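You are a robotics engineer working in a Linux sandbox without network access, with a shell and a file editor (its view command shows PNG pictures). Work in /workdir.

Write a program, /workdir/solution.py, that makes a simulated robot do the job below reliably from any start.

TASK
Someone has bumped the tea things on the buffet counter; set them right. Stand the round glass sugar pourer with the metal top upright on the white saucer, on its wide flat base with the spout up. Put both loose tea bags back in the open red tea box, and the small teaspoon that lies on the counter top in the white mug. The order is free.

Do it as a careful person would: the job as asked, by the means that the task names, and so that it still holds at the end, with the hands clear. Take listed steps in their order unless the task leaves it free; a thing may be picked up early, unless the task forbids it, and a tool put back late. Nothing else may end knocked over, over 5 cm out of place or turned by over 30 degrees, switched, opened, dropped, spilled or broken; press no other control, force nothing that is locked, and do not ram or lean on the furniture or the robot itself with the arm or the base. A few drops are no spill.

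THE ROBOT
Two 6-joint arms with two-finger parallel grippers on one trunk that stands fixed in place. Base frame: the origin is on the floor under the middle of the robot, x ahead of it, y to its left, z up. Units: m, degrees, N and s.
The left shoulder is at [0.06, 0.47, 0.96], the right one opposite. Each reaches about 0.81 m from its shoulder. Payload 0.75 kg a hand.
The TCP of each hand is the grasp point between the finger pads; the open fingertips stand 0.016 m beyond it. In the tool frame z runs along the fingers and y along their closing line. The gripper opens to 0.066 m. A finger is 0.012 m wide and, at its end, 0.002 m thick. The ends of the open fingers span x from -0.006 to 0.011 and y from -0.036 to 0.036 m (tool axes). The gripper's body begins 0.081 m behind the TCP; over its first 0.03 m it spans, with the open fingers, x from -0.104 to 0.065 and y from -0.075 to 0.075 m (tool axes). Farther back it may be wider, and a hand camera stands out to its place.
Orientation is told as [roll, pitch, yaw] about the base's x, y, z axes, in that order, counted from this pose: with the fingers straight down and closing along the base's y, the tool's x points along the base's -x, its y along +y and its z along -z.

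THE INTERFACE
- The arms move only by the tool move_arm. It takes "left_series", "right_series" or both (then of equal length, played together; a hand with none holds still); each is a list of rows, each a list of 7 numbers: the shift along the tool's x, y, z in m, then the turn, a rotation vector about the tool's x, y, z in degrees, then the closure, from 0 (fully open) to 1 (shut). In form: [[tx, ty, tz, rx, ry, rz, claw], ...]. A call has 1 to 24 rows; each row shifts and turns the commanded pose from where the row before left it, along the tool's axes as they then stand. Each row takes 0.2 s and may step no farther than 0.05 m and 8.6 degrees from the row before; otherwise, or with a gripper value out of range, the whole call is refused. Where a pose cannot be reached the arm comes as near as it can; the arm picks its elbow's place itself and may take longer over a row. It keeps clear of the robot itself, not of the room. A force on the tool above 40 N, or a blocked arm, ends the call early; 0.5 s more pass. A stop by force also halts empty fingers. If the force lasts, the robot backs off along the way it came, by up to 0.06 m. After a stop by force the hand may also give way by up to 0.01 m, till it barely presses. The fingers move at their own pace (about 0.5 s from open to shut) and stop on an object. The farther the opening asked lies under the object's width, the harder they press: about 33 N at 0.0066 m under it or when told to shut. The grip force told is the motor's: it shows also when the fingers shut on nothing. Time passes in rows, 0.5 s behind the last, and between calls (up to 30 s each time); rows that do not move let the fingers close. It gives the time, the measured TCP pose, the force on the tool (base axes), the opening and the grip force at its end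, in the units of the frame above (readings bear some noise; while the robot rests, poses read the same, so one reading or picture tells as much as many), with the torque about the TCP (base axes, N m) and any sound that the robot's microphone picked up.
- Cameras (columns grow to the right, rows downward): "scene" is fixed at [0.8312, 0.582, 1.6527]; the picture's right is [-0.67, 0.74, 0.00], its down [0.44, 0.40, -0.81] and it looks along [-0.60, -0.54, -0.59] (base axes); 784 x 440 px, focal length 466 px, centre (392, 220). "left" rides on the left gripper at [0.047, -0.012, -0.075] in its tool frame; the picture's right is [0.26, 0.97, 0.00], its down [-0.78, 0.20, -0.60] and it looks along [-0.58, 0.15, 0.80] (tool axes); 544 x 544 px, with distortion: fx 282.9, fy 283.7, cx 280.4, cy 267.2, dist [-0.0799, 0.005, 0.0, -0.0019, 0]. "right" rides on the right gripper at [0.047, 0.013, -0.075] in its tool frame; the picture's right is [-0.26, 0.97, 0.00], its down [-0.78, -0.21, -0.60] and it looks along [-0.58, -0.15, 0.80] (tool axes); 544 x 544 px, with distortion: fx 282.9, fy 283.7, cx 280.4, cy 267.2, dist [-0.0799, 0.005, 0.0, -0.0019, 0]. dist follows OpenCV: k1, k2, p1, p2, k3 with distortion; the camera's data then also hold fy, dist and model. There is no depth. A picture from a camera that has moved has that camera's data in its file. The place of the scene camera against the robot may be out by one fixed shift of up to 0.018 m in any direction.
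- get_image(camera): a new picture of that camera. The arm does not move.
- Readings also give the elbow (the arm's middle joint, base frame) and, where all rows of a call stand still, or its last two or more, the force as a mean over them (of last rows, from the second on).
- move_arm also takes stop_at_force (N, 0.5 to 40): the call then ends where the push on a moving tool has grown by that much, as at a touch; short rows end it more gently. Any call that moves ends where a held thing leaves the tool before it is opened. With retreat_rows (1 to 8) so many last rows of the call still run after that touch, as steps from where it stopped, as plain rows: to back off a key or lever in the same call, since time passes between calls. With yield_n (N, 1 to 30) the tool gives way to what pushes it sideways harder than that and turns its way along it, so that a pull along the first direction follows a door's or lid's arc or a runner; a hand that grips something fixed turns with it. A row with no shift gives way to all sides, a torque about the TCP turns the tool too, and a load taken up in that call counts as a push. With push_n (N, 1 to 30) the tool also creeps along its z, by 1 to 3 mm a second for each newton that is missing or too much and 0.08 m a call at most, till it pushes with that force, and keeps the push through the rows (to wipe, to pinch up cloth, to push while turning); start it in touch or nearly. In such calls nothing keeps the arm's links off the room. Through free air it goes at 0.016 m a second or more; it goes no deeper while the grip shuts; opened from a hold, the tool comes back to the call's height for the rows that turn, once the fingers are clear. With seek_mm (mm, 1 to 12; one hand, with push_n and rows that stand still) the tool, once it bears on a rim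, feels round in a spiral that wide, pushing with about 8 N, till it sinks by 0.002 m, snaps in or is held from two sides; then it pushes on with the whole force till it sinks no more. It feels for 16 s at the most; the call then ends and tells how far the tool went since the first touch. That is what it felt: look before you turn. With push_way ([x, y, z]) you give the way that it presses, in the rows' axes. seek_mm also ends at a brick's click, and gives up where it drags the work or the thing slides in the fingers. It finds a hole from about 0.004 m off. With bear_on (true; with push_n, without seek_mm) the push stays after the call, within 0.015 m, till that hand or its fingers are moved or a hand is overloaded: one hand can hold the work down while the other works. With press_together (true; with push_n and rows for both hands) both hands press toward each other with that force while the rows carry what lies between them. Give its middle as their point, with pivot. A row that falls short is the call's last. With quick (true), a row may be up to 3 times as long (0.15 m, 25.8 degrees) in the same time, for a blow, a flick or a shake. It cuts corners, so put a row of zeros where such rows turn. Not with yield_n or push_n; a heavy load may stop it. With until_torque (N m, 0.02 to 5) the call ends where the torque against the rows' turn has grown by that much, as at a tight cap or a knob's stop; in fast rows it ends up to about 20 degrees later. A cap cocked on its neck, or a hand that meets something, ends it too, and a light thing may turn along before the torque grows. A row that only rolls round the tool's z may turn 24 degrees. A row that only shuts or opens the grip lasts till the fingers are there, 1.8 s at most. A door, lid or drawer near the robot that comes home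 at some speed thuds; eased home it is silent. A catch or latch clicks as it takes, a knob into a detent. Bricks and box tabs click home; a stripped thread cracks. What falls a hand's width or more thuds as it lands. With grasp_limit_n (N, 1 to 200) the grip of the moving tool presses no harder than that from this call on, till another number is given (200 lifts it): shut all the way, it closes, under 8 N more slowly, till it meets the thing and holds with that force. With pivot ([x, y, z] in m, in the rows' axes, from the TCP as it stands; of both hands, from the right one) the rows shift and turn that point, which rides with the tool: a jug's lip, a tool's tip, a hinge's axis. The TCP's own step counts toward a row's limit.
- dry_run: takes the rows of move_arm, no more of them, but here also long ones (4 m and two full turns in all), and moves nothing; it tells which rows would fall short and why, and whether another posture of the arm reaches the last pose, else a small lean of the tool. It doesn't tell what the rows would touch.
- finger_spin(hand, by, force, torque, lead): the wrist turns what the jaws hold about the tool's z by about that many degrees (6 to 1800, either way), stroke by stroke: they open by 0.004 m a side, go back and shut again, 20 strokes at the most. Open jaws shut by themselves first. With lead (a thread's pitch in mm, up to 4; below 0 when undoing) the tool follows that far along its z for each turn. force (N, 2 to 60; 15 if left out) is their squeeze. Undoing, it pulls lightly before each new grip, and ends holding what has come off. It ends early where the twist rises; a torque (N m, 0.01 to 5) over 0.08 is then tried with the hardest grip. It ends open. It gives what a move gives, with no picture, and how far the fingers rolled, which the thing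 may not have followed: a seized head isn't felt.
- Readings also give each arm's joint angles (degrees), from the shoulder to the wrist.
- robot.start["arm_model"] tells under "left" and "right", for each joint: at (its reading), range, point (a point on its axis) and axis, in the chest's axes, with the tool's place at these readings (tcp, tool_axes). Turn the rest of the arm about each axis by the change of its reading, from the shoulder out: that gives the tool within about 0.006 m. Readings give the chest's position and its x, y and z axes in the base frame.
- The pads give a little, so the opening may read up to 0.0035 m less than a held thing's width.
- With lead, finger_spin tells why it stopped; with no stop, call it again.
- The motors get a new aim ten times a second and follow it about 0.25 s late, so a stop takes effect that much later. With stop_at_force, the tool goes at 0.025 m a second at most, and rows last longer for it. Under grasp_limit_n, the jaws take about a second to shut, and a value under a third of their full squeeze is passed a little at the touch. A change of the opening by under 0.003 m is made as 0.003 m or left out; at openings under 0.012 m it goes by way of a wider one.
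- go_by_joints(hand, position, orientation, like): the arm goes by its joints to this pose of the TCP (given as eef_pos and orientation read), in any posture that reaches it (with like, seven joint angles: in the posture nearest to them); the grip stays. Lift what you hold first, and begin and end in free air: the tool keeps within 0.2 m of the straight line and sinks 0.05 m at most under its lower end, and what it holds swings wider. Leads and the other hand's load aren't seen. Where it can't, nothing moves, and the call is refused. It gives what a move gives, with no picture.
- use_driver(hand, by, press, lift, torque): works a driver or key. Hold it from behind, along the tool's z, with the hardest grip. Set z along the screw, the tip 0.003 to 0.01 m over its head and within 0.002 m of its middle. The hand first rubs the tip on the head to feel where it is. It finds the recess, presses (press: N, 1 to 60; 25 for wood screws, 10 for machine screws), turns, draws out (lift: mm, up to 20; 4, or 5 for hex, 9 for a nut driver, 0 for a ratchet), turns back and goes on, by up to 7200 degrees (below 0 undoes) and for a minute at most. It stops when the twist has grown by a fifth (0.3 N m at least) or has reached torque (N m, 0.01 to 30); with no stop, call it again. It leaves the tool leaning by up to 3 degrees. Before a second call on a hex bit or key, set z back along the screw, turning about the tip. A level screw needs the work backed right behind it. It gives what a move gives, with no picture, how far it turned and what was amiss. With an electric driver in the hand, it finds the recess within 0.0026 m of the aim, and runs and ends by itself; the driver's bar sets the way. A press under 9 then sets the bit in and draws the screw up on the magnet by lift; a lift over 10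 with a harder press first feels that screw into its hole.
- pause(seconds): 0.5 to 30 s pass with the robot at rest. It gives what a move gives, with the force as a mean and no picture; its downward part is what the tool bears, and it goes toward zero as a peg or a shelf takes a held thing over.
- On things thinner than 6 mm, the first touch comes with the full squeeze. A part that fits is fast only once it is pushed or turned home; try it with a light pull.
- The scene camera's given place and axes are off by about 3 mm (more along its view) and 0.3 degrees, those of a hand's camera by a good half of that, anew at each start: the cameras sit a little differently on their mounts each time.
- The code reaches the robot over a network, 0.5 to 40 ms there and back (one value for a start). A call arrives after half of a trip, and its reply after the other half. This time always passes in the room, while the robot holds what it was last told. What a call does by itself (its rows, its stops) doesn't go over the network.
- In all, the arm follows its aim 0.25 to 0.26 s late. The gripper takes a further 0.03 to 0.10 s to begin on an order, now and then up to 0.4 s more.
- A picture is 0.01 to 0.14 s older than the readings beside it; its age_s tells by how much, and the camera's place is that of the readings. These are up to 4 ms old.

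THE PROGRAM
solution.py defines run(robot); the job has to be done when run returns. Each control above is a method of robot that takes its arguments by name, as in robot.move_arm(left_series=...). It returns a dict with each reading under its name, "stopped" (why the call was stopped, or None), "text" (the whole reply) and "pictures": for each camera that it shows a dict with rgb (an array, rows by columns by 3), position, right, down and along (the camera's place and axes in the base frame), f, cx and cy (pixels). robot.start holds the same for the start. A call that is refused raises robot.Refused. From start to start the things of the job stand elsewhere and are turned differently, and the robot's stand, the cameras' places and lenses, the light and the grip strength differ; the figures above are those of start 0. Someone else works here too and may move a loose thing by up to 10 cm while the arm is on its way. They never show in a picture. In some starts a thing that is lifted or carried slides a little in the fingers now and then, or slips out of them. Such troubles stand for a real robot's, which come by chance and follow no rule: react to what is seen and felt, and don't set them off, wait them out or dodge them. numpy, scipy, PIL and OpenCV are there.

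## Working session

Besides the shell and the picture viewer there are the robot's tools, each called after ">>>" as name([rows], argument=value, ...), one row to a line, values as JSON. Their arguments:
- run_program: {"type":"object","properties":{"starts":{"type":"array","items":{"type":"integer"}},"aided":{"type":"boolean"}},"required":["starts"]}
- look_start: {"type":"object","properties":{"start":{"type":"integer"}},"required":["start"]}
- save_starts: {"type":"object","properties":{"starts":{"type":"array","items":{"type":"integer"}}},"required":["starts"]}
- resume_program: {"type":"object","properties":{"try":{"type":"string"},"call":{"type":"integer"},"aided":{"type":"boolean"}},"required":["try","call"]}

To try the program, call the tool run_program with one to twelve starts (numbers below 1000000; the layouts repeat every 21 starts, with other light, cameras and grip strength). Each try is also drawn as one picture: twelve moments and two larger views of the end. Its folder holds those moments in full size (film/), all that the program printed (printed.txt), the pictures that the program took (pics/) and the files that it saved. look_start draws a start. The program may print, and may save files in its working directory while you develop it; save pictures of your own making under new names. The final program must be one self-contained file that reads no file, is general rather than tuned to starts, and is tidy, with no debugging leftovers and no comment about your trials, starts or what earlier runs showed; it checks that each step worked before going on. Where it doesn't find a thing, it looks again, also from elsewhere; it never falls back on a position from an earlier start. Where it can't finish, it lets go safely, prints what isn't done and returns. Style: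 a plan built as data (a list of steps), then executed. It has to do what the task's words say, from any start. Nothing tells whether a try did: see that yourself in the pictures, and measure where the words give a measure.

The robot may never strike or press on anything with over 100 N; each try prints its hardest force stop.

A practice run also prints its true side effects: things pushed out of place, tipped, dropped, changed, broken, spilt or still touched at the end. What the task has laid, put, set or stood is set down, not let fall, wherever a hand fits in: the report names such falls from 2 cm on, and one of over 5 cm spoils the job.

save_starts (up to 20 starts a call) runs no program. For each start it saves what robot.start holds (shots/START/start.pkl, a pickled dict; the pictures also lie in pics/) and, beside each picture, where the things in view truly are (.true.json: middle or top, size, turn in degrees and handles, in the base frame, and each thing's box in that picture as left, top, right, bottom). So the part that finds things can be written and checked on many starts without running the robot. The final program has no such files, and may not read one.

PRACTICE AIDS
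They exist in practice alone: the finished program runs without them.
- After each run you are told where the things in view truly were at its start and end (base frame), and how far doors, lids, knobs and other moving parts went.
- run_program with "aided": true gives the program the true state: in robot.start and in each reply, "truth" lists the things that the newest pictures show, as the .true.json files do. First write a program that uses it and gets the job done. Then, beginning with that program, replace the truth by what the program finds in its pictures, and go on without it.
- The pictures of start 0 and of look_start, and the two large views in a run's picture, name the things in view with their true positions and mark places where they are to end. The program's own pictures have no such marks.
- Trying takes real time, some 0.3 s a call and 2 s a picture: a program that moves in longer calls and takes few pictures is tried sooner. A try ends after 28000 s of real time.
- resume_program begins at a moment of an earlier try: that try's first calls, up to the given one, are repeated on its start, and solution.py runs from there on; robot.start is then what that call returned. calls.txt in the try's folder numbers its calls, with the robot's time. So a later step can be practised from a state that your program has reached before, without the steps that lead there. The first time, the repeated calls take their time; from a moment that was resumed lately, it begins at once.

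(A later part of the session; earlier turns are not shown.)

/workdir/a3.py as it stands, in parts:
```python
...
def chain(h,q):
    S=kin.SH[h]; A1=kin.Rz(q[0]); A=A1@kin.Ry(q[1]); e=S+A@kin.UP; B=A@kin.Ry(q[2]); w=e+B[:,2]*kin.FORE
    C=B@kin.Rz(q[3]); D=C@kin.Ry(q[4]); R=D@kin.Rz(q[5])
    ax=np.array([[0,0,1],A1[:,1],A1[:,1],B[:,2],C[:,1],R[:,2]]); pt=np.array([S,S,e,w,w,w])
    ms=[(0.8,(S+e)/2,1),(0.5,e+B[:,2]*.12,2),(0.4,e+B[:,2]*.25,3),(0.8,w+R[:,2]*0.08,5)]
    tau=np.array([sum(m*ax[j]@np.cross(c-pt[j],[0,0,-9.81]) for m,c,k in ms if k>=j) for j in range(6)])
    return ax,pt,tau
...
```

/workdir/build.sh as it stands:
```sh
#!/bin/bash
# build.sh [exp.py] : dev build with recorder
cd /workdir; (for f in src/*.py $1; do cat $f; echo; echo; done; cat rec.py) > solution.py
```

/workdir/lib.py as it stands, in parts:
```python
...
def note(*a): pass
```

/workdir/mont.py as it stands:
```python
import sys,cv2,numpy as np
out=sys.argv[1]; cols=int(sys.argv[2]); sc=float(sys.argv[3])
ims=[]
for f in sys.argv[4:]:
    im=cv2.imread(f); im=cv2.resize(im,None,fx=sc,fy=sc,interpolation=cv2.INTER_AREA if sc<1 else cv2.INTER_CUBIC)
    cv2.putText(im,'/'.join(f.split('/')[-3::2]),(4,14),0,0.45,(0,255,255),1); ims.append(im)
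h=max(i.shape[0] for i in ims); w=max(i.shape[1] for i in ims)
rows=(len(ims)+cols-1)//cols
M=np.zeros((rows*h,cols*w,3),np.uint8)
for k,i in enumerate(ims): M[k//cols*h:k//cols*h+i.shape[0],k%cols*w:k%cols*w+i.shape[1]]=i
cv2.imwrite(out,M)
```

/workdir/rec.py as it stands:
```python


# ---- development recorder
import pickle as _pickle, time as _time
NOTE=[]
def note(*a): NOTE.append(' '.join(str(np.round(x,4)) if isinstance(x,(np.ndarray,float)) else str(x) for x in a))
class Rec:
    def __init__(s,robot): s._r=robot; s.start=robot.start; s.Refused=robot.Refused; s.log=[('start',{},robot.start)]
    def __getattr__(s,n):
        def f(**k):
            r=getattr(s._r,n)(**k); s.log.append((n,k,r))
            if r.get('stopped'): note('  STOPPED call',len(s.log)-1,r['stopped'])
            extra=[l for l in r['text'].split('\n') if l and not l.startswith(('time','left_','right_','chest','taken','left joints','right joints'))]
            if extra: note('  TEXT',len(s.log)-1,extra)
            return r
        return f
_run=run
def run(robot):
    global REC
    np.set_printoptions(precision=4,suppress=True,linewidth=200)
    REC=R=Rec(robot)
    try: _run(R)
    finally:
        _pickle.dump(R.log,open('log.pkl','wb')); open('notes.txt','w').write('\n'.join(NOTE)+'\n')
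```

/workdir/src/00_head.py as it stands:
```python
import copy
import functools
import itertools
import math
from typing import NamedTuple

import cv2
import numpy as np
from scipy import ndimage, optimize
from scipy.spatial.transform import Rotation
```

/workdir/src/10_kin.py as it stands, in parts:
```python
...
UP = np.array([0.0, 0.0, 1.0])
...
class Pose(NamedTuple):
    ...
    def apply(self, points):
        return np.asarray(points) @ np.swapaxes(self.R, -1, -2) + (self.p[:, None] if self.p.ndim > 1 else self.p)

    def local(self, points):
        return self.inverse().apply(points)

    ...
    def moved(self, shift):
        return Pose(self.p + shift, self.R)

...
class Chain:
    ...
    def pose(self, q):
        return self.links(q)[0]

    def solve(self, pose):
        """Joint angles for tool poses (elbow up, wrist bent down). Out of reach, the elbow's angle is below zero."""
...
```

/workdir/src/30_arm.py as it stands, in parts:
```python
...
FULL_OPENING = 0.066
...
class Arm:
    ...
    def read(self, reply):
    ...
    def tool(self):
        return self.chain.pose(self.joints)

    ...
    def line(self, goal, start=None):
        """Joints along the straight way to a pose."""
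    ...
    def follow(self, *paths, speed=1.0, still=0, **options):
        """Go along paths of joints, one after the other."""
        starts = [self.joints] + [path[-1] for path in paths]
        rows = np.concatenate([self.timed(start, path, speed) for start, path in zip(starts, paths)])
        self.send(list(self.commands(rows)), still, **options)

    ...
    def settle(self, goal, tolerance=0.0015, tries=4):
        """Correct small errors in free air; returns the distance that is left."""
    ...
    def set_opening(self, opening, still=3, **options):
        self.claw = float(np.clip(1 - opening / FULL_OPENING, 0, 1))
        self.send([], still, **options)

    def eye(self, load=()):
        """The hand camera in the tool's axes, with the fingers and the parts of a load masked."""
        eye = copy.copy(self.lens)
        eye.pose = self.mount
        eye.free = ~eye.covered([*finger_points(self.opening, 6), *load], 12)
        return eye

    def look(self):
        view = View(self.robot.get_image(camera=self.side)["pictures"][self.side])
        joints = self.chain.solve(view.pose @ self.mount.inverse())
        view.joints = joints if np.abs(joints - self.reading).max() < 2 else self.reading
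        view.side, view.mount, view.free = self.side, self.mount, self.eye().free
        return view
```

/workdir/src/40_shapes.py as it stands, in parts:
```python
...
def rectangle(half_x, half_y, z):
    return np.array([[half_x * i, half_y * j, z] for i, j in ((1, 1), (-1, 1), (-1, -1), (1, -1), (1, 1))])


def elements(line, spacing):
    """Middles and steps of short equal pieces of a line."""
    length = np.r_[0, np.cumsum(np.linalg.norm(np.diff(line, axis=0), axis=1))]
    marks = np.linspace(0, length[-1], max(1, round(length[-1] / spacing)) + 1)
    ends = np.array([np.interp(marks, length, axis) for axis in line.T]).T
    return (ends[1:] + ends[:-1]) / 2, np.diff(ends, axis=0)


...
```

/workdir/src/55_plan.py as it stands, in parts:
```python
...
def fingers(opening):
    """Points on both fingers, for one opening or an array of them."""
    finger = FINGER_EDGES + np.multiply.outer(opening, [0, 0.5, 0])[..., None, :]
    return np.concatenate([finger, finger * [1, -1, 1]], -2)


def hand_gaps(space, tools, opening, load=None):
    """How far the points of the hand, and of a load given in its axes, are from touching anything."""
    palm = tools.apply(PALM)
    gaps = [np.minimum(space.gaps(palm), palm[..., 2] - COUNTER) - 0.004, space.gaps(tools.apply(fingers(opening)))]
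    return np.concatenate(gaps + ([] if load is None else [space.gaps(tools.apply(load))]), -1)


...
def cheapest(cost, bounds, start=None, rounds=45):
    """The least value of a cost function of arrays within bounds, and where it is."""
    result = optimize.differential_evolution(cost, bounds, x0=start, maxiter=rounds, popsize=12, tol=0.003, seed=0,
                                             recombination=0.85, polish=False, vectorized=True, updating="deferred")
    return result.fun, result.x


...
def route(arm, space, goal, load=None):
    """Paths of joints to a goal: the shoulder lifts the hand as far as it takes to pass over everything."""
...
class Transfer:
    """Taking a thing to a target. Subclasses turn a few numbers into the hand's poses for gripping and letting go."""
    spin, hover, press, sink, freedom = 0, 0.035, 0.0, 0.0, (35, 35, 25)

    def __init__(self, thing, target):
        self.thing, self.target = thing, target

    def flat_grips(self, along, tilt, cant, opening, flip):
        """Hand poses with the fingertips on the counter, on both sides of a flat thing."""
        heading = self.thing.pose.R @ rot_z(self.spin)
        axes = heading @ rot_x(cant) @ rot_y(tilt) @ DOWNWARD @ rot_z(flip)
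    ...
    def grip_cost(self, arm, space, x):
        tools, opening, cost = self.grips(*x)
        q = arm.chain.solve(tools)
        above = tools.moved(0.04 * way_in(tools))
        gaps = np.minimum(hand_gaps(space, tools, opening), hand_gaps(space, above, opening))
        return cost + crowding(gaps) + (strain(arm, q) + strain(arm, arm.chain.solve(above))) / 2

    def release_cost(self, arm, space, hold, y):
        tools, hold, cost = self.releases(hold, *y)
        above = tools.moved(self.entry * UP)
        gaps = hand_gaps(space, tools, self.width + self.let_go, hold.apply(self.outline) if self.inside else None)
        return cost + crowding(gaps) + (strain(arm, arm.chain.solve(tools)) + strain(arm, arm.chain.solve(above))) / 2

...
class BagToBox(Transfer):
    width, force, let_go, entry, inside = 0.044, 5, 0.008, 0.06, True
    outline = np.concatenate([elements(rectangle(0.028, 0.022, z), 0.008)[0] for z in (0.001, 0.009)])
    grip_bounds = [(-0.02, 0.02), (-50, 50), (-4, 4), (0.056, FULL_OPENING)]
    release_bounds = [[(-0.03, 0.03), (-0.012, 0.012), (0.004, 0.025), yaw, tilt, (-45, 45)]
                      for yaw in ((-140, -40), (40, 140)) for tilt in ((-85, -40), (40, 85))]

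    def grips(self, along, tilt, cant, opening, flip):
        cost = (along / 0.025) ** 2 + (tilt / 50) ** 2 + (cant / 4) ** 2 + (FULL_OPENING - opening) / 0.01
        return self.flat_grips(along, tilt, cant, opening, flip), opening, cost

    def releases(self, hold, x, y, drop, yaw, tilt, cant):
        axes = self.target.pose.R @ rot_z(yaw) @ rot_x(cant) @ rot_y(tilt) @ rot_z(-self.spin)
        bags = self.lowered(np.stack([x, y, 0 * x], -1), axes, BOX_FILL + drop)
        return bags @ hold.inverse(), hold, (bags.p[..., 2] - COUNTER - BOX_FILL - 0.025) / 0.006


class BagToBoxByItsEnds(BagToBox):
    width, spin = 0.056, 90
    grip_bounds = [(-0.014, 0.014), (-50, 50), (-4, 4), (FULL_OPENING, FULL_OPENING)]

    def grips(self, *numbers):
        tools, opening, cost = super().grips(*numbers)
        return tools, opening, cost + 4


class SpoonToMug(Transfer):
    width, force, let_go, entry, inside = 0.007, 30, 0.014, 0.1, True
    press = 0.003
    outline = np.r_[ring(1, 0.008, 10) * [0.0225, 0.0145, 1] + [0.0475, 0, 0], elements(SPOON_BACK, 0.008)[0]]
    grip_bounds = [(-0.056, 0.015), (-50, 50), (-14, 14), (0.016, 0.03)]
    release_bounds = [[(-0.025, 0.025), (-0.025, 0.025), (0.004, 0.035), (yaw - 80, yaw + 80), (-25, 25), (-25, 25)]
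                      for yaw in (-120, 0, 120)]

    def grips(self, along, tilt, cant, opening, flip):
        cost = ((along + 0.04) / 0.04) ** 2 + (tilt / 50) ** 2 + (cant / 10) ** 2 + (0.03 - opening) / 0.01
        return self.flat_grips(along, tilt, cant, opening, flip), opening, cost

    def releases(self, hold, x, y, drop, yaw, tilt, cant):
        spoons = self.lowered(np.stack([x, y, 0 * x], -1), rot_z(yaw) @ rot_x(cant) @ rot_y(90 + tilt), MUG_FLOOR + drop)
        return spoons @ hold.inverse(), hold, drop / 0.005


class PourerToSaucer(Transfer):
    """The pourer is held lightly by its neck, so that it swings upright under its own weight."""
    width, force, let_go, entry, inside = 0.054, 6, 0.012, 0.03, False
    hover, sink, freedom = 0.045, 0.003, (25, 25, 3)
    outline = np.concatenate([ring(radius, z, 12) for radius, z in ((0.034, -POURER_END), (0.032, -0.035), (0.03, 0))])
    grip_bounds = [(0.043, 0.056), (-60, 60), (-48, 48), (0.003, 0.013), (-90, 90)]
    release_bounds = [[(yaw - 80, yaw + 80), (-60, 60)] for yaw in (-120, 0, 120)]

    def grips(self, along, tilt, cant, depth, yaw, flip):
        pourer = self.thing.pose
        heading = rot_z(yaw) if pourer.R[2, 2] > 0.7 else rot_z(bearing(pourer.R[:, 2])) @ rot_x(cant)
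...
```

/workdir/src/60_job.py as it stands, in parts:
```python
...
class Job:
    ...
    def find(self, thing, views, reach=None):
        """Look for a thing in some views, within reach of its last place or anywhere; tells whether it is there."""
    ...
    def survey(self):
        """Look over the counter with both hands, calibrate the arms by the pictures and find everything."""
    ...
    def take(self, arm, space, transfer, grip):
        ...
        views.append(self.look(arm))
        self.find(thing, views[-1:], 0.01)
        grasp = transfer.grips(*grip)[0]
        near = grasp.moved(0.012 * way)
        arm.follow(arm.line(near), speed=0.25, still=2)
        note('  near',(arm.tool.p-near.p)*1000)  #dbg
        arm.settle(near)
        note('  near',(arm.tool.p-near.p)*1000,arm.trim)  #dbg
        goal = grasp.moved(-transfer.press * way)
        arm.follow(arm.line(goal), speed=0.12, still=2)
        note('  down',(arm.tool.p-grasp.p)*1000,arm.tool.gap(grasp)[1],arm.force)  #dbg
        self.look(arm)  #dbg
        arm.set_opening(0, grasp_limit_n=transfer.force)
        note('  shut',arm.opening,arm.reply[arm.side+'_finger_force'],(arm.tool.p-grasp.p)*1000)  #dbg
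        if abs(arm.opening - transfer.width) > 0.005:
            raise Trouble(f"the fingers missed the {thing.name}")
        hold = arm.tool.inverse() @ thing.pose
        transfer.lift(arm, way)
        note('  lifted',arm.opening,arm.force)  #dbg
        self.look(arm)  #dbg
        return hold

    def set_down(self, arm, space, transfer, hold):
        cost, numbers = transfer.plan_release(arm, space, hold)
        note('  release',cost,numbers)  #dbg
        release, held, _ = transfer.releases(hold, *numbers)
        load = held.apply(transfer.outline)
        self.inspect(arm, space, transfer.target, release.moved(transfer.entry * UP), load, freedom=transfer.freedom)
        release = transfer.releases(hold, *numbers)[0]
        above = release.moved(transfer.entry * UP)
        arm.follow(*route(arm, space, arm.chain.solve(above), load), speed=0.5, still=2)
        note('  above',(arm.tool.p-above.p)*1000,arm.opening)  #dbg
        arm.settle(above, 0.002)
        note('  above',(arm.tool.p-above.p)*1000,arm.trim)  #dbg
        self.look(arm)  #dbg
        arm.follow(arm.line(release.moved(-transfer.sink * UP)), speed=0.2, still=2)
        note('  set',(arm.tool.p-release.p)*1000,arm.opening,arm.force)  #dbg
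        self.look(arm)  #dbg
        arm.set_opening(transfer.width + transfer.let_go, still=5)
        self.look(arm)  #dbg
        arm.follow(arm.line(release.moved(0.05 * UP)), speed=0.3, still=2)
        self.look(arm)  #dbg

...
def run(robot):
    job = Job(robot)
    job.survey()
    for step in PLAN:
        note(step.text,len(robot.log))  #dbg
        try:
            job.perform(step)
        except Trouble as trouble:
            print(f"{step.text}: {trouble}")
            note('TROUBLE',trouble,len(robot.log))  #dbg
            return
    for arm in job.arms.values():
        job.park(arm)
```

View /workdir/pics/m.png

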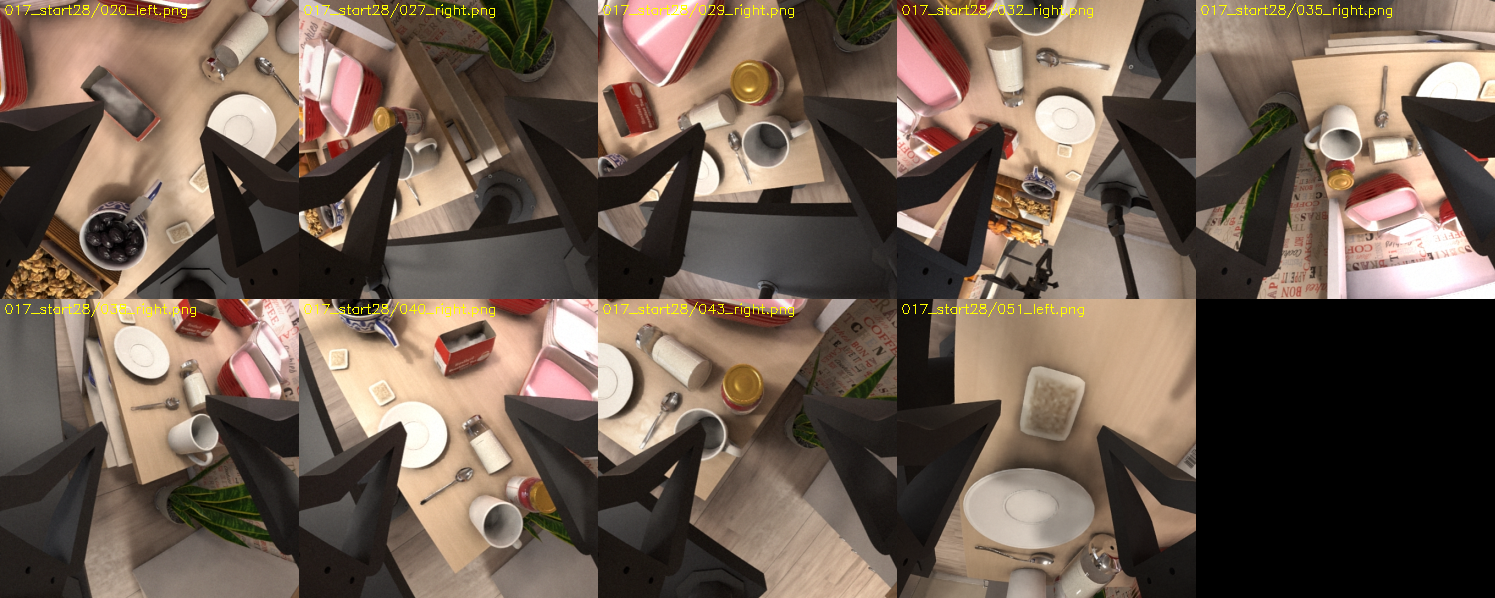

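```bash
cd /workdir && cat > exp.py <<'E'
def bagtruth(r,p):
    return min([t for t in r['truth'] if t['name']=='tea bag'],key=lambda t:np.linalg.norm(np.array(t['centre'])[:2]-p[:2]))
def run(robot):
    job = Job(robot)
    job.survey()
    arm=job.arms['left']
    A,B=sorted((job.things['first tea bag'],job.things['second tea bag']),key=lambda t:t.pose.p[1])
    def T(f,*a,**k):
        try: f(*a,**k)
        except Trouble: pass
    for thing,W,ws,ws2 in ((A,BagToBox,(.042,.039),(.039,)),(A,BagToBoxByItsEnds,(.054,.051,.048),(.048,)),(B,BagToBox,(.022,),(.022,.012,0)),(A,BagToBoxByItsEnds,(.03,),(.03,.015,0))):
        space=job.space(thing)
        tr=W(thing,job.things['tea box'])
        c,x,f=min((cheapest(lambda x:tr.grip_cost(arm,space,(*x,f)),tr.grip_bounds)+(f,) for f in (0,180)),key=lambda a:a[0]); grip=(*x,f)
        note(W.__name__,c,np.array(grip))
        grasp=tr.grips(*grip)[0]
        above=grasp.moved(.035*UP)
        arm.claw=0
        arm.follow(*route(arm,space,arm.chain.solve(above)),speed=.7,still=2)
        arm.settle(above,.002)
        job.find(thing,[job.look(arm)],.01); grasp=tr.grips(*grip)[0]
        near=grasp.moved(.012*UP)
        arm.follow(arm.line(near),speed=.25,still=2); arm.settle(near)
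        low=lambda: round(1000*(arm.tool.apply(fingers(.066))[:,2].min()-.9),1)
        arm.follow(arm.line(grasp.moved(.001*UP)),speed=.1,still=2); note('down',low(),arm.force); a=arm.tool
        for w in ws:
            T(arm.set_opening,w,still=2,grasp_limit_n=12); note('w',w,arm.opening,arm.reply['left_finger_force'],arm.reply['time'])
        T(arm.follow,arm.line(a.moved(.05*UP)),speed=.5,still=2)
        for w in ws2:
            T(arm.set_opening,w,still=2); job.look(arm); t=bagtruth(robot.log[-1][2],thing.pose.p); note(' up w',w,arm.opening,arm.reply['left_finger_force'],'top-c',t.get('top_z',0)-t['centre'][2],(1000*arm.tool.local(np.array(t['centre']))).round(),(1000*arm.tool.local(np.array(t.get('corners',[[0,0,0]])))).round().astype(int).tolist())
        T(arm.follow,arm.line(a.moved(.002*UP)),speed=.2,still=2)
        T(arm.set_opening,.066)
        T(arm.follow,arm.line(a.moved(.06*UP)),speed=.2,still=2); job.look(arm); t=bagtruth(robot.log[-1][2],thing.pose.p); c=np.array(t.get('corners',np.zeros((4,3)))); note('after',np.linalg.norm(c-np.roll(c,1,0),axis=1),t.get('top_z'))
E
./build.sh exp.py
```

```text
(no output)
```

>>> run_program(starts=[28], aided=true)

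```text
start 28: the program ran to its end; ended at 219 s after 104 calls; force stops 0; side effects: none; picture: runs/018_start28/film.png
truly, at the start (base frame, m): sugar pourer middle [0.516, -0.011, 0.931], turned -180.0 degrees; saucer middle [0.383, 0.076, 0.91], turned -178.0 degrees; tea bag middle [0.358, 0.201, 0.905], turned 8.0 degrees; tea box middle [0.582, 0.217, 0.939], turned -176.0 degrees; tea bag middle [0.296, 0.327, 0.905], turned 162.0 degrees; teaspoon middle [0.399, -0.061, 0.907], turned 6.0 degrees; mug middle [0.455, -0.173, 0.947], turned -76.0 degrees; walnut half middle [0.367, 0.543, 0.975], turned -77.0 degrees; prune middle [0.371, 0.435, 0.957], turned -142.0 degrees; walnut half middle [0.357, 0.545, 0.962], turned -159.0 degrees; prune middle [0.36, 0.411, 0.948], turned -103.0 degrees; prune middle [0.396, 0.456, 0.95], turned -171.0 degrees; walnut half middle [0.394, 0.543, 0.962], turned -166.0 degrees; prune middle [0.372, 0.443, 0.941], turned -152.0 degrees; walnut half middle [0.401, 0.56, 0.968], turned 79.0 degrees; walnut half middle [0.358, 0.554, 0.949], turned 127.0 degrees
truly, at the end (base frame, m): sugar pourer middle [0.516, -0.011, 0.931], turned -180.0 degrees; saucer middle [0.383, 0.076, 0.91], turned -178.0 degrees; tea bag middle [0.342, 0.164, 0.905]; tea box middle [0.582, 0.217, 0.939], turned -176.0 degrees; tea bag middle [0.3, 0.326, 0.906]; teaspoon middle [0.399, -0.061, 0.907], turned 6.0 degrees; mug middle [0.455, -0.173, 0.947], turned -76.0 degrees; prune spoon middle [0.422, 0.356, 0.962], turned -75.0 degrees; prune middle [0.367, 0.391, 0.932], turned -44.0 degrees; handled bowl middle [0.415, 0.368, 0.937], turned -81.0 degrees; prune middle [0.36, 0.411, 0.948], turned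 -103.0 degrees; prune middle [0.366, 0.422, 0.929], turned -100.0 degrees; prune middle [0.403, 0.418, 0.941], turned -176.0 degrees; prune middle [0.371, 0.435, 0.957], turned -142.0 degrees; prune middle [0.411, 0.436, 0.948], turned -178.0 degrees; prune middle [0.372, 0.443, 0.941], turned -152.0 degrees
```

```bash
cd /workdir && grep -v find runs/018_start28/notes.txt | grep -v 'route gap' | grep -v TEXT; a=$(ls runs/018_start28/pics/*.png | tail -16); python mont.py pics/m.png 6 0.45 $a
```

```text
left [ 2.0939 -0.3087  0.0376 -5.3393 -0.3343 -0.6679] [-0.237   0.0781  1.783 ]
right [-0.1188 -0.1017  0.0427  0.1936 -1.3096  2.0815] [-2.1536  0.117   1.2008]
BagToBox 0.0208 [ -0.0007  -4.5314   0.0035   0.066  180.    ]
down 0.5 [ 6.5 -6.4 13.5]
w 0.042 0.0414 5.4 115.7
  STOPPED call 42 stopped in row 2 (left hand): the held thing left the tool; the commanded pose is now the measured one
w 0.039 0.0389 0.1 116.9
 up w 0.039 0.0391 0.3 top-c 0.006 [ 6. -3. 11.] [[-22, 17, 9], [32, 17, 11], [32, -22, 12], [-22, -22, 9]]
after [0.0385 0.0549 0.0386 0.0539] 0.909
BagToBoxByItsEnds 5.6411 [  0.0097  23.0716   1.2955   0.066  180.    ]
down 0.9 [ 2.1 -4.4  5.9]
w 0.054 0.0546 0.4 141.4
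w 0.051 0.0511 1.3 142.6
w 0.048 0.0472 0.8 143.7
 up w 0.048 0.0471 0.0 top-c 0.004 [33. 25. 60.] [[4, 37, 71], [34, 59, 58], [60, 14, 47], [33, -7, 62]]
after [0.0541 0.0393 0.0528 0.0386] 0.909
BagToBox 0.2777 [ -0.0031 -22.9789  -0.0335   0.066  180.    ]
down 1.6 [ 1.7 -1.3  8.2]
w 0.022 0.0203 0.4 170.1
 up w 0.022 0.0202 0.4 top-c 0.012 [11. -4. 10.] [[34, 11, 24], [33, -21, 21], [-14, -14, 2], [-14, 8, 3]]
 up w 0.012 0.0125 0.2 top-c 0.013 [12. -5.  9.] [[34, 8, 24], [31, -22, 20], [-14, -8, 2], [-14, 5, 3]]
 up w 0 0.0025 13.9 top-c 0.013 [11. -4.  9.] [[31, 8, 24], [30, -16, 23], [-13, -5, 1], [-14, 0, 3]]
after [0.0543 0.0386 0.0542 0.0355] 0.913
BagToBoxByItsEnds 5.3234 [  0.0081  27.8054   0.857    0.066  180.    ]
down 1.6 [ 0.9 -2.1  8.9]
w 0.03 0.0302 1.2 206.1
 up w 0.03 0.0298 0.1 top-c 0.006 [15. 16. 13.] [[-15, 25, 26], [14, 49, 15], [44, 8, 5], [15, -14, 12]]
 up w 0.015 0.015 0.1 top-c 0.004 [42. -3. 56.] [[14, -7, 73], [28, 26, 62], [70, 1, 41], [53, -32, 50]]
 up w 0 0.0 0.1 top-c 0.004 [42. -2. 56.] [[13, -7, 70], [29, 27, 62], [70, 1, 42], [55, -32, 51]]
after [0.0532 0.0376 0.0514 0.0389] 0.909
```

View /workdir/pics/m.png

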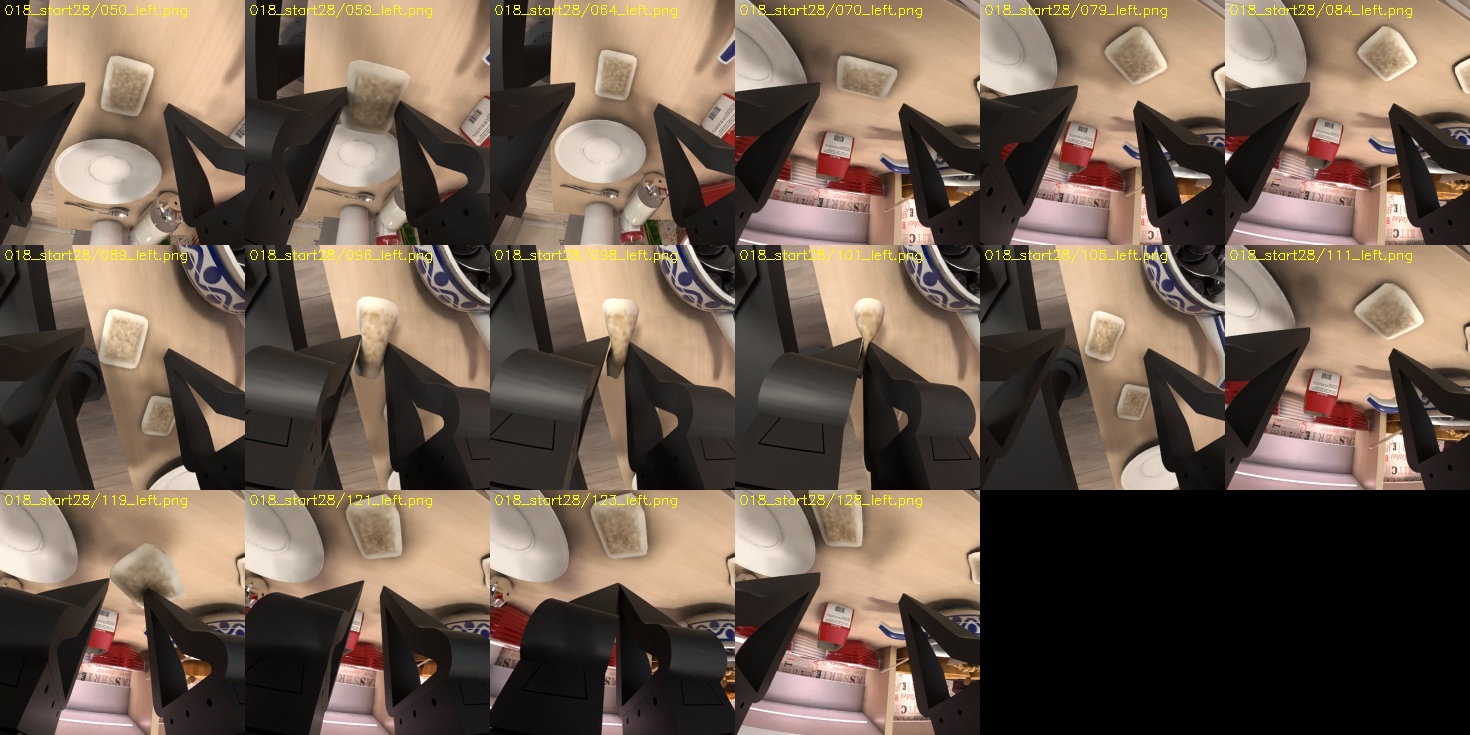

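```bash
cd /workdir
python - <<'E'
p='src/55_plan.py'; s=open(p).read()
s=s.replace("spin, hover, press, sink, freedom = 0, 0.035, 0.0, 0.0, (35, 35, 25)","spin, hover, clearance, sink, freedom = 0, 0.035, 0.001, 0.0, (35, 35, 25)")
s=s.replace("gaps = hand_gaps(space, tools, self.width + self.let_go,","gaps = hand_gaps(space, tools, self.let_go,")
s=s.replace("""    width, force, let_go, entry, inside = 0.044, 5, 0.008, 0.06, True
    outline = np.concatenate([elements(rectangle(0.028, 0.022, z), 0.008)[0] for z in (0.001, 0.009)])
    grip_bounds = [(-0.02, 0.02), (-50, 50), (-4, 4), (0.056, FULL_OPENING)]""","""    widths, force, let_go, entry, inside = (0.001, 0.01), 15, 0.05, 0.06, True
    outline = np.concatenate([elements(rectangle(0.028, 0.012, z), 0.008)[0] for z in (0.001, 0.013)])
    grip_bounds = [(-0.016, 0.016), (-45, 45), (-4, 4), (0.05, FULL_OPENING)]""")
s=s.replace("""    width, spin = 0.056, 90
    grip_bounds = [(-0.014, 0.014),""","""    let_go, spin = 0.062, 90
    outline = np.concatenate([elements(rectangle(0.018, 0.022, z), 0.008)[0] for z in (0.001, 0.016)])
    grip_bounds = [(-0.003, 0.003),""").replace("return tools, opening, cost + 4","return tools, opening, cost + 8")
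s=s.replace("""    width, force, let_go, entry, inside = 0.007, 30, 0.014, 0.1, True
    press = 0.003
""","""    widths, force, let_go, entry, inside = (0.002, 0.012), 30, 0.02, 0.1, True
    clearance = 0.0005
""")
s=s.replace("width, force, let_go, entry, inside = 0.054, 6, 0.012, 0.03, False","widths, force, let_go, entry, inside = (0.048, 0.06), 6, FULL_OPENING, 0.03, False")
open(p,'w').write(s)
p='src/60_job.py'; s=open(p).read()
s=s.replace("goal = grasp.moved(-transfer.press * way)","goal = grasp.moved(transfer.clearance * way)")
s=s.replace("arm.set_opening(0, grasp_limit_n=transfer.force)","arm.shut(transfer.force)")
s=s.replace("if abs(arm.opening - transfer.width) > 0.005:","if not transfer.widths[0] < arm.opening < transfer.widths[1]:")
s=s.replace("transfer.width + transfer.let_go","transfer.let_go")
s=s.replace("""            note('TROUBLE',trouble,len(robot.log))  #dbg
            return""","""            note('TROUBLE',trouble,len(robot.log))  #dbg
            return""")
open(p,'w').write(s)
p='src/30_arm.py'; s=open(p).read()
s=s.replace("""    def eye(self""","""    def shut(self, force):
        \"\"\"Close the fingers till they come to rest.\"\"\"
        for _ in range(4):
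            before = self.opening
            with contextlib.suppress(Trouble):
                self.set_opening(0, still=2, grasp_limit_n=force)
            if before - self.opening < 0.001:
                break

    def eye(self""")
open(p,'w').write(s)
p='src/00_head.py'; s=open(p).read()
s=s.replace("import copy","import contextlib\nimport copy")
open(p,'w').write(s)
E
./build.sh
```

```text
(no output)
```

>>> run_program(starts=[28,31], aided=true)

```text
start 28: the program ran to its end; ended at 208 s after 92 calls; force stops 0; side effects: none; picture: runs/019_start28/film.png
truly, at the start (base frame, m): sugar pourer middle [0.516, -0.011, 0.931], turned -180.0 degrees; saucer middle [0.383, 0.076, 0.91], turned -178.0 degrees; tea bag middle [0.358, 0.201, 0.905], turned 8.0 degrees; tea box middle [0.582, 0.217, 0.939], turned -176.0 degrees; tea bag middle [0.296, 0.327, 0.905], turned 162.0 degrees; teaspoon middle [0.399, -0.061, 0.907], turned 6.0 degrees; mug middle [0.455, -0.173, 0.947], turned -76.0 degrees; walnut half middle [0.367, 0.543, 0.975], turned -77.0 degrees; prune middle [0.371, 0.435, 0.957], turned -142.0 degrees; walnut half middle [0.357, 0.545, 0.962], turned -159.0 degrees; prune middle [0.36, 0.411, 0.948], turned -103.0 degrees; prune middle [0.396, 0.456, 0.95], turned -171.0 degrees; walnut half middle [0.394, 0.543, 0.962], turned -166.0 degrees; prune middle [0.372, 0.443, 0.941], turned -152.0 degrees; walnut half middle [0.401, 0.56, 0.968], turned 79.0 degrees; walnut half middle [0.358, 0.554, 0.949], turned 127.0 degrees
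truly, at the end (base frame, m): sugar pourer middle [0.516, -0.011, 0.931], turned -180.0 degrees; saucer middle [0.383, 0.076, 0.91], turned -178.0 degrees; tea bag middle [0.564, 0.22, 0.924]; tea box middle [0.582, 0.217, 0.939], turned -176.0 degrees; tea bag middle [0.579, 0.2, 0.93]; teaspoon middle [0.399, -0.061, 0.907], turned 6.0 degrees; mug middle [0.455, -0.173, 0.947], turned -76.0 degrees; lid middle [0.55, -0.155, 0.999], turned -84.0 degrees; strawberry jam jar middle [0.55, -0.155, 0.951], turned -84.0 degrees; walnut half middle [0.367, 0.543, 0.975], turned -77.0 degrees; prune middle [0.371, 0.435, 0.957], turned -142.0 degrees; prune middle [0.36, 0.411, 0.948], turned -103.0 degrees; prune middle [0.396, 0.456, 0.95], turned -170.0 degrees; prune middle [0.372, 0.443, 0.941], turned -152.0 degrees; walnut half middle [0.394, 0.543, 0.962], turned -166.0 degrees; walnut half middle [0.401, 0.56, 0.968], turned 79.0 degrees
put the teaspoon in the mug: the teaspoon has moved

start 31: the program ran to its end; ended at 293 s after 134 calls; force stops 0; side effects: sugar is still touched; picture: runs/019_start31/film.png
truly, at the start (base frame, m): sugar pourer middle [0.477, 0.008, 0.931], turned 177.0 degrees; saucer middle [0.329, 0.076, 0.91], turned 10.0 degrees; tea bag middle [0.306, 0.209, 0.905], turned -106.0 degrees; tea box middle [0.464, 0.221, 0.939], turned 3.0 degrees; tea bag middle [0.274, 0.39, 0.905], turned -70.0 degrees; teaspoon middle [0.357, -0.035, 0.907], turned 3.0 degrees; mug middle [0.385, -0.163, 0.947], turned -34.0 degrees; prune middle [0.358, 0.461, 0.957], turned -146.0 degrees; walnut half middle [0.359, 0.569, 0.975], turned -80.0 degrees; prune middle [0.345, 0.438, 0.948], turned -106.0 degrees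; prune middle [0.384, 0.481, 0.95], turned -174.0 degrees; prune middle [0.359, 0.469, 0.941], turned -155.0 degrees; walnut half middle [0.35, 0.572, 0.962], turned -162.0 degrees; prune middle [0.398, 0.461, 0.948], turned 178.0 degrees; prune middle [0.42, 0.47, 0.956], turned -178.0 degrees; walnut half middle [0.386, 0.567, 0.962], turned -169.0 degrees
truly, at the end (base frame, m): sugar pourer middle [0.476, 0.007, 0.93], turned 178.0 degrees; saucer middle [0.329, 0.076, 0.91], turned 10.0 degrees; tea box middle [0.464, 0.221, 0.939], turned 3.0 degrees; tea bag middle [0.447, 0.211, 0.935]; teaspoon middle [0.352, -0.141, 0.97], turned -38.0 degrees; mug middle [0.385, -0.163, 0.947], turned -34.0 degrees; strawberry jam jar middle [0.503, -0.138, 0.951], turned -87.0 degrees; lid middle [0.503, -0.138, 0.999], turned -87.0 degrees; strawberry yoghurt bowl middle [0.684, 0.0, 0.951], turned -60.0 degrees; napkin tray middle [0.436, -0.053, 0.662], turned -88.0 degrees; paper napkin middle [0.434, -0.052, 0.632], its own corners [[0.352, 0.026, 0.631], [0.356, -0.134, 0.632], [0.516, -0.13, 0.631], [0.512, 0.03, 0.632]], 100% lying open; paper napkin middle [0.438, -0.054, 0.632], its own corners [[0.355, 0.023, 0.631], [0.36, -0.137, 0.631], [0.52, -0.131, 0.631], [0.515, 0.029, 0.631]], 100% lying open; prune spoon middle [0.404, 0.379, 0.962], turned -78.0 degrees; prune middle [0.383, 0.395, 0.929], turned 14.0 degrees; prune middle [0.421, 0.404, 0.93], turned 33.0 degrees; prune middle [0.408, 0.412, 0.918], turned 56.0 degrees
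stand the sugar pourer on the saucer: the left arm cannot go straight there
```

```bash
cd /workdir && for s in 28 31; do sed -n '/^put the first/,$p' runs/019_start$s/notes.txt | grep -v TEXT | cut -c1-150; done
```

```text
put the first tea bag in the tea box 35
 plan left BagToBox 3.6896 [ -0.0142 -32.2119   0.8767   0.0658 180.    ] [-0.0138 -0.0077  0.0043 91.8296 72.479  -2.3335]
  viewpoint 1.0435 [ 0.0079  0.0053  0.     -0.9798 -3.4914 -1.0082]
  route gap 0.0539 lift 0.0 22.0
  find first tea bag [0.6379 0.5548 0.2592 0.259 ] (array([0.299 , 0.3232, 0.9   ]), 72) [0.0013 0.0479]
  route gap 0.0429 lift 0.0 0.0
  find first tea bag [0.6297 0.5471 0.2611 0.2547] (array([0.299 , 0.3228, 0.9   ]), 72) [0.0004 0.0501]
  near [-0.8011  0.1332 -3.474 ]
  near [-0.1641 -0.3917 -0.53  ] [ 0.0954 -0.0064 -0.129  -0.0234  0.1921  0.1157]
  down [-0.3199 -0.193  -0.5504] 0.1426 [ 1.3 -2.7  9.5]
  shut 0.002 16.4 [ 1.6135 -0.6801 -0.6563]
  lifted 0.0019 [-0.6  1.4 -9.4]
  release 2.6594 [-0.0161 -0.0076  0.004  92.5032 73.0616 -1.4793]
  viewpoint 4.6457 [ -0.0066   0.0068   0.0216 -16.7262  19.3897 -12.8302]
  route gap 0.0396 lift 34.0 0.0
  find tea box [0.4751 0.4133 0.2802 0.274 ] (array([0.5886, 0.2138, 0.9   ]), 4) [0.0027 0.2501]
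  route gap 0.0363 lift 0.0 3.0
  above [ 1.0648  2.0197 -5.6911] 0.0019
  above [-0.3818 -0.0826 -0.0753] [ 0.007  -0.1941  0.0323 -0.0017  0.0387  0.1599]
  set [-0.4185  0.5745 -3.0764] 0.0019 [ 5.8 -0.8  6.2]
  viewpoint 2.7824 [  0.0015   0.0132   0.0042 -14.4868  10.1738  -4.9591]
  route gap 0.0441 lift 0.0 0.0
put the second tea bag in the tea box 64
 plan left BagToBox 4.3065 [ -0.0144 -16.8301  -0.039    0.0657 180.    ] [-0.0094 -0.0085  0.0061 89.3917 65.344  -0.0594]
  viewpoint 0.9646 [ 0.0097 -0.005   0.     -1.2459 -2.9869 -1.4752]
  route gap 0.0364 lift 7.0 0.0
  find second tea bag [0.6387 0.5553 0.2713 0.2626] (array([0.3619, 0.1978, 0.9   ]), 97) [0.0012 0.1324]
  route gap 0.0362 lift 0.0 0.0
  find second tea bag [0.6275 0.5457 0.2639 0.2611] (array([0.3621, 0.1977, 0.9   ]), 97) [0.0002 0.1113]
  near [ 0.6751  0.3154 -2.229 ]
  near [ 0.9277 -0.1559  0.3534] [-0.0906 -0.2704  0.2123  0.1059 -0.0543 -0.03  ]
  down [0.1451 0.5553 0.2169] 0.3444 [ 10.2 -13.6  16.4]
  shut 0.0019 15.2 [-4.3332 -0.7679  0.1177]
  lifted 0.0019 [-1.2  2.  -9.3]
  release 3.3911 [-0.0095 -0.0085  0.0068 89.8723 67.2091  1.3618]
  viewpoint 4.5561 [  0.0352   0.052    0.0415   2.9175  27.6734 -24.0278]
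  route gap 0.0331 lift 0.0 7.0
  find tea box [0.3902 0.3574 0.1569 0.1242] (array([0.5891, 0.2138, 0.9   ]), 4) [0.0004 0.046 ]
  route gap 0.0415 lift 0.0 3.0
  above [-0.6365  0.9    -6.123 ] 0.0019
  above [ 0.2105  0.5569 -0.2192] [-0.0902 -0.3225  0.3638 -0.0765 -0.1592  0.0229]
  set [ 0.5486  2.2167 -4.358 ] 0.0019 [ 5.3 -1.3  5.4]
  viewpoint 2.9024 [  0.0106   0.0183   0.0052  -8.8075  22.4972 -10.9645]
  route gap 0.0414 lift 0.0 0.0
put the teaspoon in the mug 90
 plan right SpoonToMug 1.6443 [-0.0428 -9.1327  0.6492  0.03    0.    ] [ -0.0129   0.0013   0.004  -81.9631  -9.543    0.0409]
  route gap 0.04 lift 0.0 0.0
  viewpoint 1.7149 [ 0.0389  0.0107  0.0086  1.4872  5.5367 -1.3373]
  route gap 0.054 lift 0.0 7.0
  find teaspoon [0.4806 0.4701 0.4092 0.396 ] (array([ 0.3532, -0.0673,  0.9   ]), -176) [  0.0506 177.6437]
TROUBLE the teaspoon has moved 93
put the first tea bag in the tea box 35
 plan left BagToBox 4.5737 [ 0.0159 33.1083 -0.287   0.065   0.    ] [  0.0174  -0.0086   0.009  -85.4461 -70.4451  -4.1782]
  viewpoint 1.0375 [ 0.0082 -0.01    0.0001 -0.9431 -4.495   0.2021]
  route gap 0.0338 lift 0.0 7.0
  find first tea bag [0.6337 0.5505 0.2468 0.2432] (array([0.3082, 0.2084, 0.9   ]), 164) [0.0007 0.4389]
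  route gap 0.0404 lift 0.0 0.0
  find first tea bag [0.6209 0.54   0.5397 0.2589] (array([0.3082, 0.2086, 0.9   ]), 164) [0.0003 0.2575]
  near [-1.5522  0.8854 -4.1182]
  near [-0.5848  0.5953 -0.2606] [ 0.0877  0.0875 -0.1661  0.0461 -0.0506  0.2388]
  down [-0.7333  0.6239 -0.4111] 0.4821 [-4.5 -1.  14.2]
  shut 0.0018 15.6 [-0.731  -0.9925 -0.4251]
  lifted 0.0018 [ 1.  -0.2 -9.9]
  release 2.9279 [  0.0052  -0.0083   0.004  -86.4127 -71.1097  -5.2415]
  viewpoint 3.7023 [-0.007   0.0129  0.0187 -7.2338 15.2617  3.9382]
  route gap 0.0345 lift 13.0 3.0
  find tea box [0.4784 0.416  0.2594 0.1849] (array([0.4658, 0.2214, 0.9   ]), 2) [0.0008 0.8929]
  route gap 0.0349 lift 0.0 3.0
  above [ 0.7225  1.7959 -5.1174] 0.0017
  above [ 1.3762  0.5372 -1.1973] [ 0.0599  0.0233 -0.1804 -0.0391  0.1244  0.0841]
  set [-0.3676  0.8627 -5.2315] 0.0018 [1.8 2.1 5.8]
  viewpoint 1.8931 [-0.0134 -0.0006  0.0067 -9.6921 15.5007  5.4729]
  route gap 0.0493 lift 3.0 0.0
put the second tea bag in the tea box 63
 plan left BagToBox 4.1371 [ -0.0112 -31.4421   0.5491   0.0656 180.    ] [ 0.0009 -0.0081  0.0052 92.386  66.3823  4.013 ]
  viewpoint 1.018 [ 0.0121 -0.002   0.0001 -0.687  -3.5267  0.1599]
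  route gap 0.0368 lift 7.0 7.0
  find second tea bag [0.6326 0.5499 0.2776 0.2749] (array([0.274 , 0.3893, 0.9   ]), 20) [0.0005 0.2343]
  route gap 0.0521 lift 0.0 0.0
  find second tea bag [0.6141 0.5342 0.2589 0.2409] (array([0.2743, 0.3893, 0.9   ]), 20) [0.0003 0.1656]
  near [-2.1478 -0.7305 -3.4227]
  near [-0.2238  0.0762 -0.9566] [ 0.118  -0.0192 -0.2952 -0.1431  0.2333  0.2022]
  down [-1.2657  0.617   0.2736] 0.3363 [-9.8  1.9 18.4]
  shut 0.0022 13.4 [ 0.2489 -2.1651  0.1816]
  lifted 0.0022 [  2.9  -2.  -10.1]
  release 3.1222 [ 0.0017 -0.0083  0.004  93.6683 67.2034  0.1521]
  viewpoint 3.5851 [-0.0149  0.0061  0.0162 -4.8677 14.1609  4.8204]
  route gap 0.0247 lift 0.0 13.0
  find tea box [0.4883 0.4246 0.2508 0.1981] (array([0.466 , 0.2212, 0.9   ]), 2) [0.0002 0.2159]
  route gap 0.0368 lift 0.0 3.0
  above [ 0.8645  0.5531 -2.5466] 0.0022
  above [-0.5037  0.0392  1.7543] [ 0.1755  0.0083 -0.3082 -0.2882  0.3142  0.1741]
  set [-0.8225  1.1267 -3.7548] 0.0022 [ 3.1 -0.3  6.4]
  viewpoint 1.8655 [-0.0185 -0.0046  0.0004 -9.9538 13.5711  8.8903]
  route gap 0.0391 lift 3.0 0.0
put the teaspoon in the mug 92
 plan right SpoonToMug 2.2044 [ -0.0484 -12.1332   2.5046   0.0297 180.    ] [ -0.0137   0.0101   0.004  -67.3604 -12.4652   0.5641]
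  route gap 0.0345 lift 0.0 0.0
  viewpoint 1.0666 [ 0.0292  0.0058  0.0013  1.6613  1.5457 -2.4312]
  route gap 0.0467 lift 0.0 7.0
  find teaspoon [0.4768 0.4108 0.3152 0.2786] (array([ 0.3593, -0.0358,  0.9   ]), 4) [0.0015 1.5255]
  route gap 0.045 lift 0.0 3.0
  find teaspoon [0.4185 0.3473 0.2059 0.0174] (array([ 0.3591, -0.0368,  0.9   ]), 3) [0.001  0.8743]
  near [ 0.7747 -1.0223 -5.7834]
  near [0.7659 0.27   0.3657] [-0.0165 -0.032  -0.0974  0.1686  0.0892 -0.1484]
  down [-0.1786  0.0801 -0.3747] 0.5244 [ 3.5  7.6 14.1]
  shut 0.0082 32.3 [ 0.142  -1.6156 -0.6927]
  lifted 0.0082 [ 0.   0.7 -9.2]
  release 1.4887 [ -0.0158   0.0017   0.004  -49.5522 -13.1941   3.699 ]
  viewpoint 3.7576 [ -0.0379  -0.0335   0.0023 -14.9518  34.5993 -16.9799]
  route gap 0.0366 lift 13.0 0.0
  find mug [0.5371 0.4673 0.0805 0.0461] (array([ 0.3727, -0.1509,  0.9   ]), -32) [0.0003 0.    ]
  route gap 0.0486 lift 0.0 7.0
  above [ 0.3512  0.2202 -5.7918] 0.0082
  above [0.6256 0.2592 0.3095] [-0.0043  0.1295 -0.2297  0.2377  0.4089 -0.3152]
  set [ 0.0262 -0.3897 -3.7509] 0.0082 [ 0.9 -1.1  6.2]
  viewpoint 2.7737 [ -0.0067  -0.0173   0.0011  -4.7464  34.157  -15.8291]
  route gap 0.057 lift 0.0 0.0
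stand the sugar pourer on the saucer 121
 plan left PourerToSaucer 1.0242 [  0.0477  31.6068  -0.3439   0.0123  74.0035 180.    ] [-94.9219 -11.651 ]
  route gap 0.0576 lift 0.0 0.0
  viewpoint 2.4653 [-0.0182 -0.0308  0.009   5.6386  7.3108 -3.3281]
  route gap 0.0427 lift 0.0 0.0
  find sugar pourer [0.5028 0.4382 0.2975 0.2776] (array([0.4814, 0.0062, 0.931 ]), 91) [0.0025 0.0242]
  route gap 0.0424 lift 0.0 7.0
  find sugar pourer [0.3483 0.3407 0.1609 0.1307] (array([0.4799, 0.0052, 0.931 ]), 92) [0.0017 0.6779]
  near [-0.6958  1.7235 -3.9665]
  near [ 0.3657  0.87   -0.4936] [-0.0506  0.0914 -0.565  -0.2082  0.2314 -0.0092]
  down [-0.2074 -0.263  -2.1127] 0.2703 [1.7 0.8 5.7]
  shut 0.0533 8.0 [-0.5846 -0.1821 -3.6907]
TROUBLE the left arm cannot go straight there 135
```

```bash
cd /workdir; a=$(ls runs/019_start31/pics/*.png | tail -n +18 | tail -n 28); python mont.py pics/m.png 7 0.42 $a
```

```text
(no output)
```

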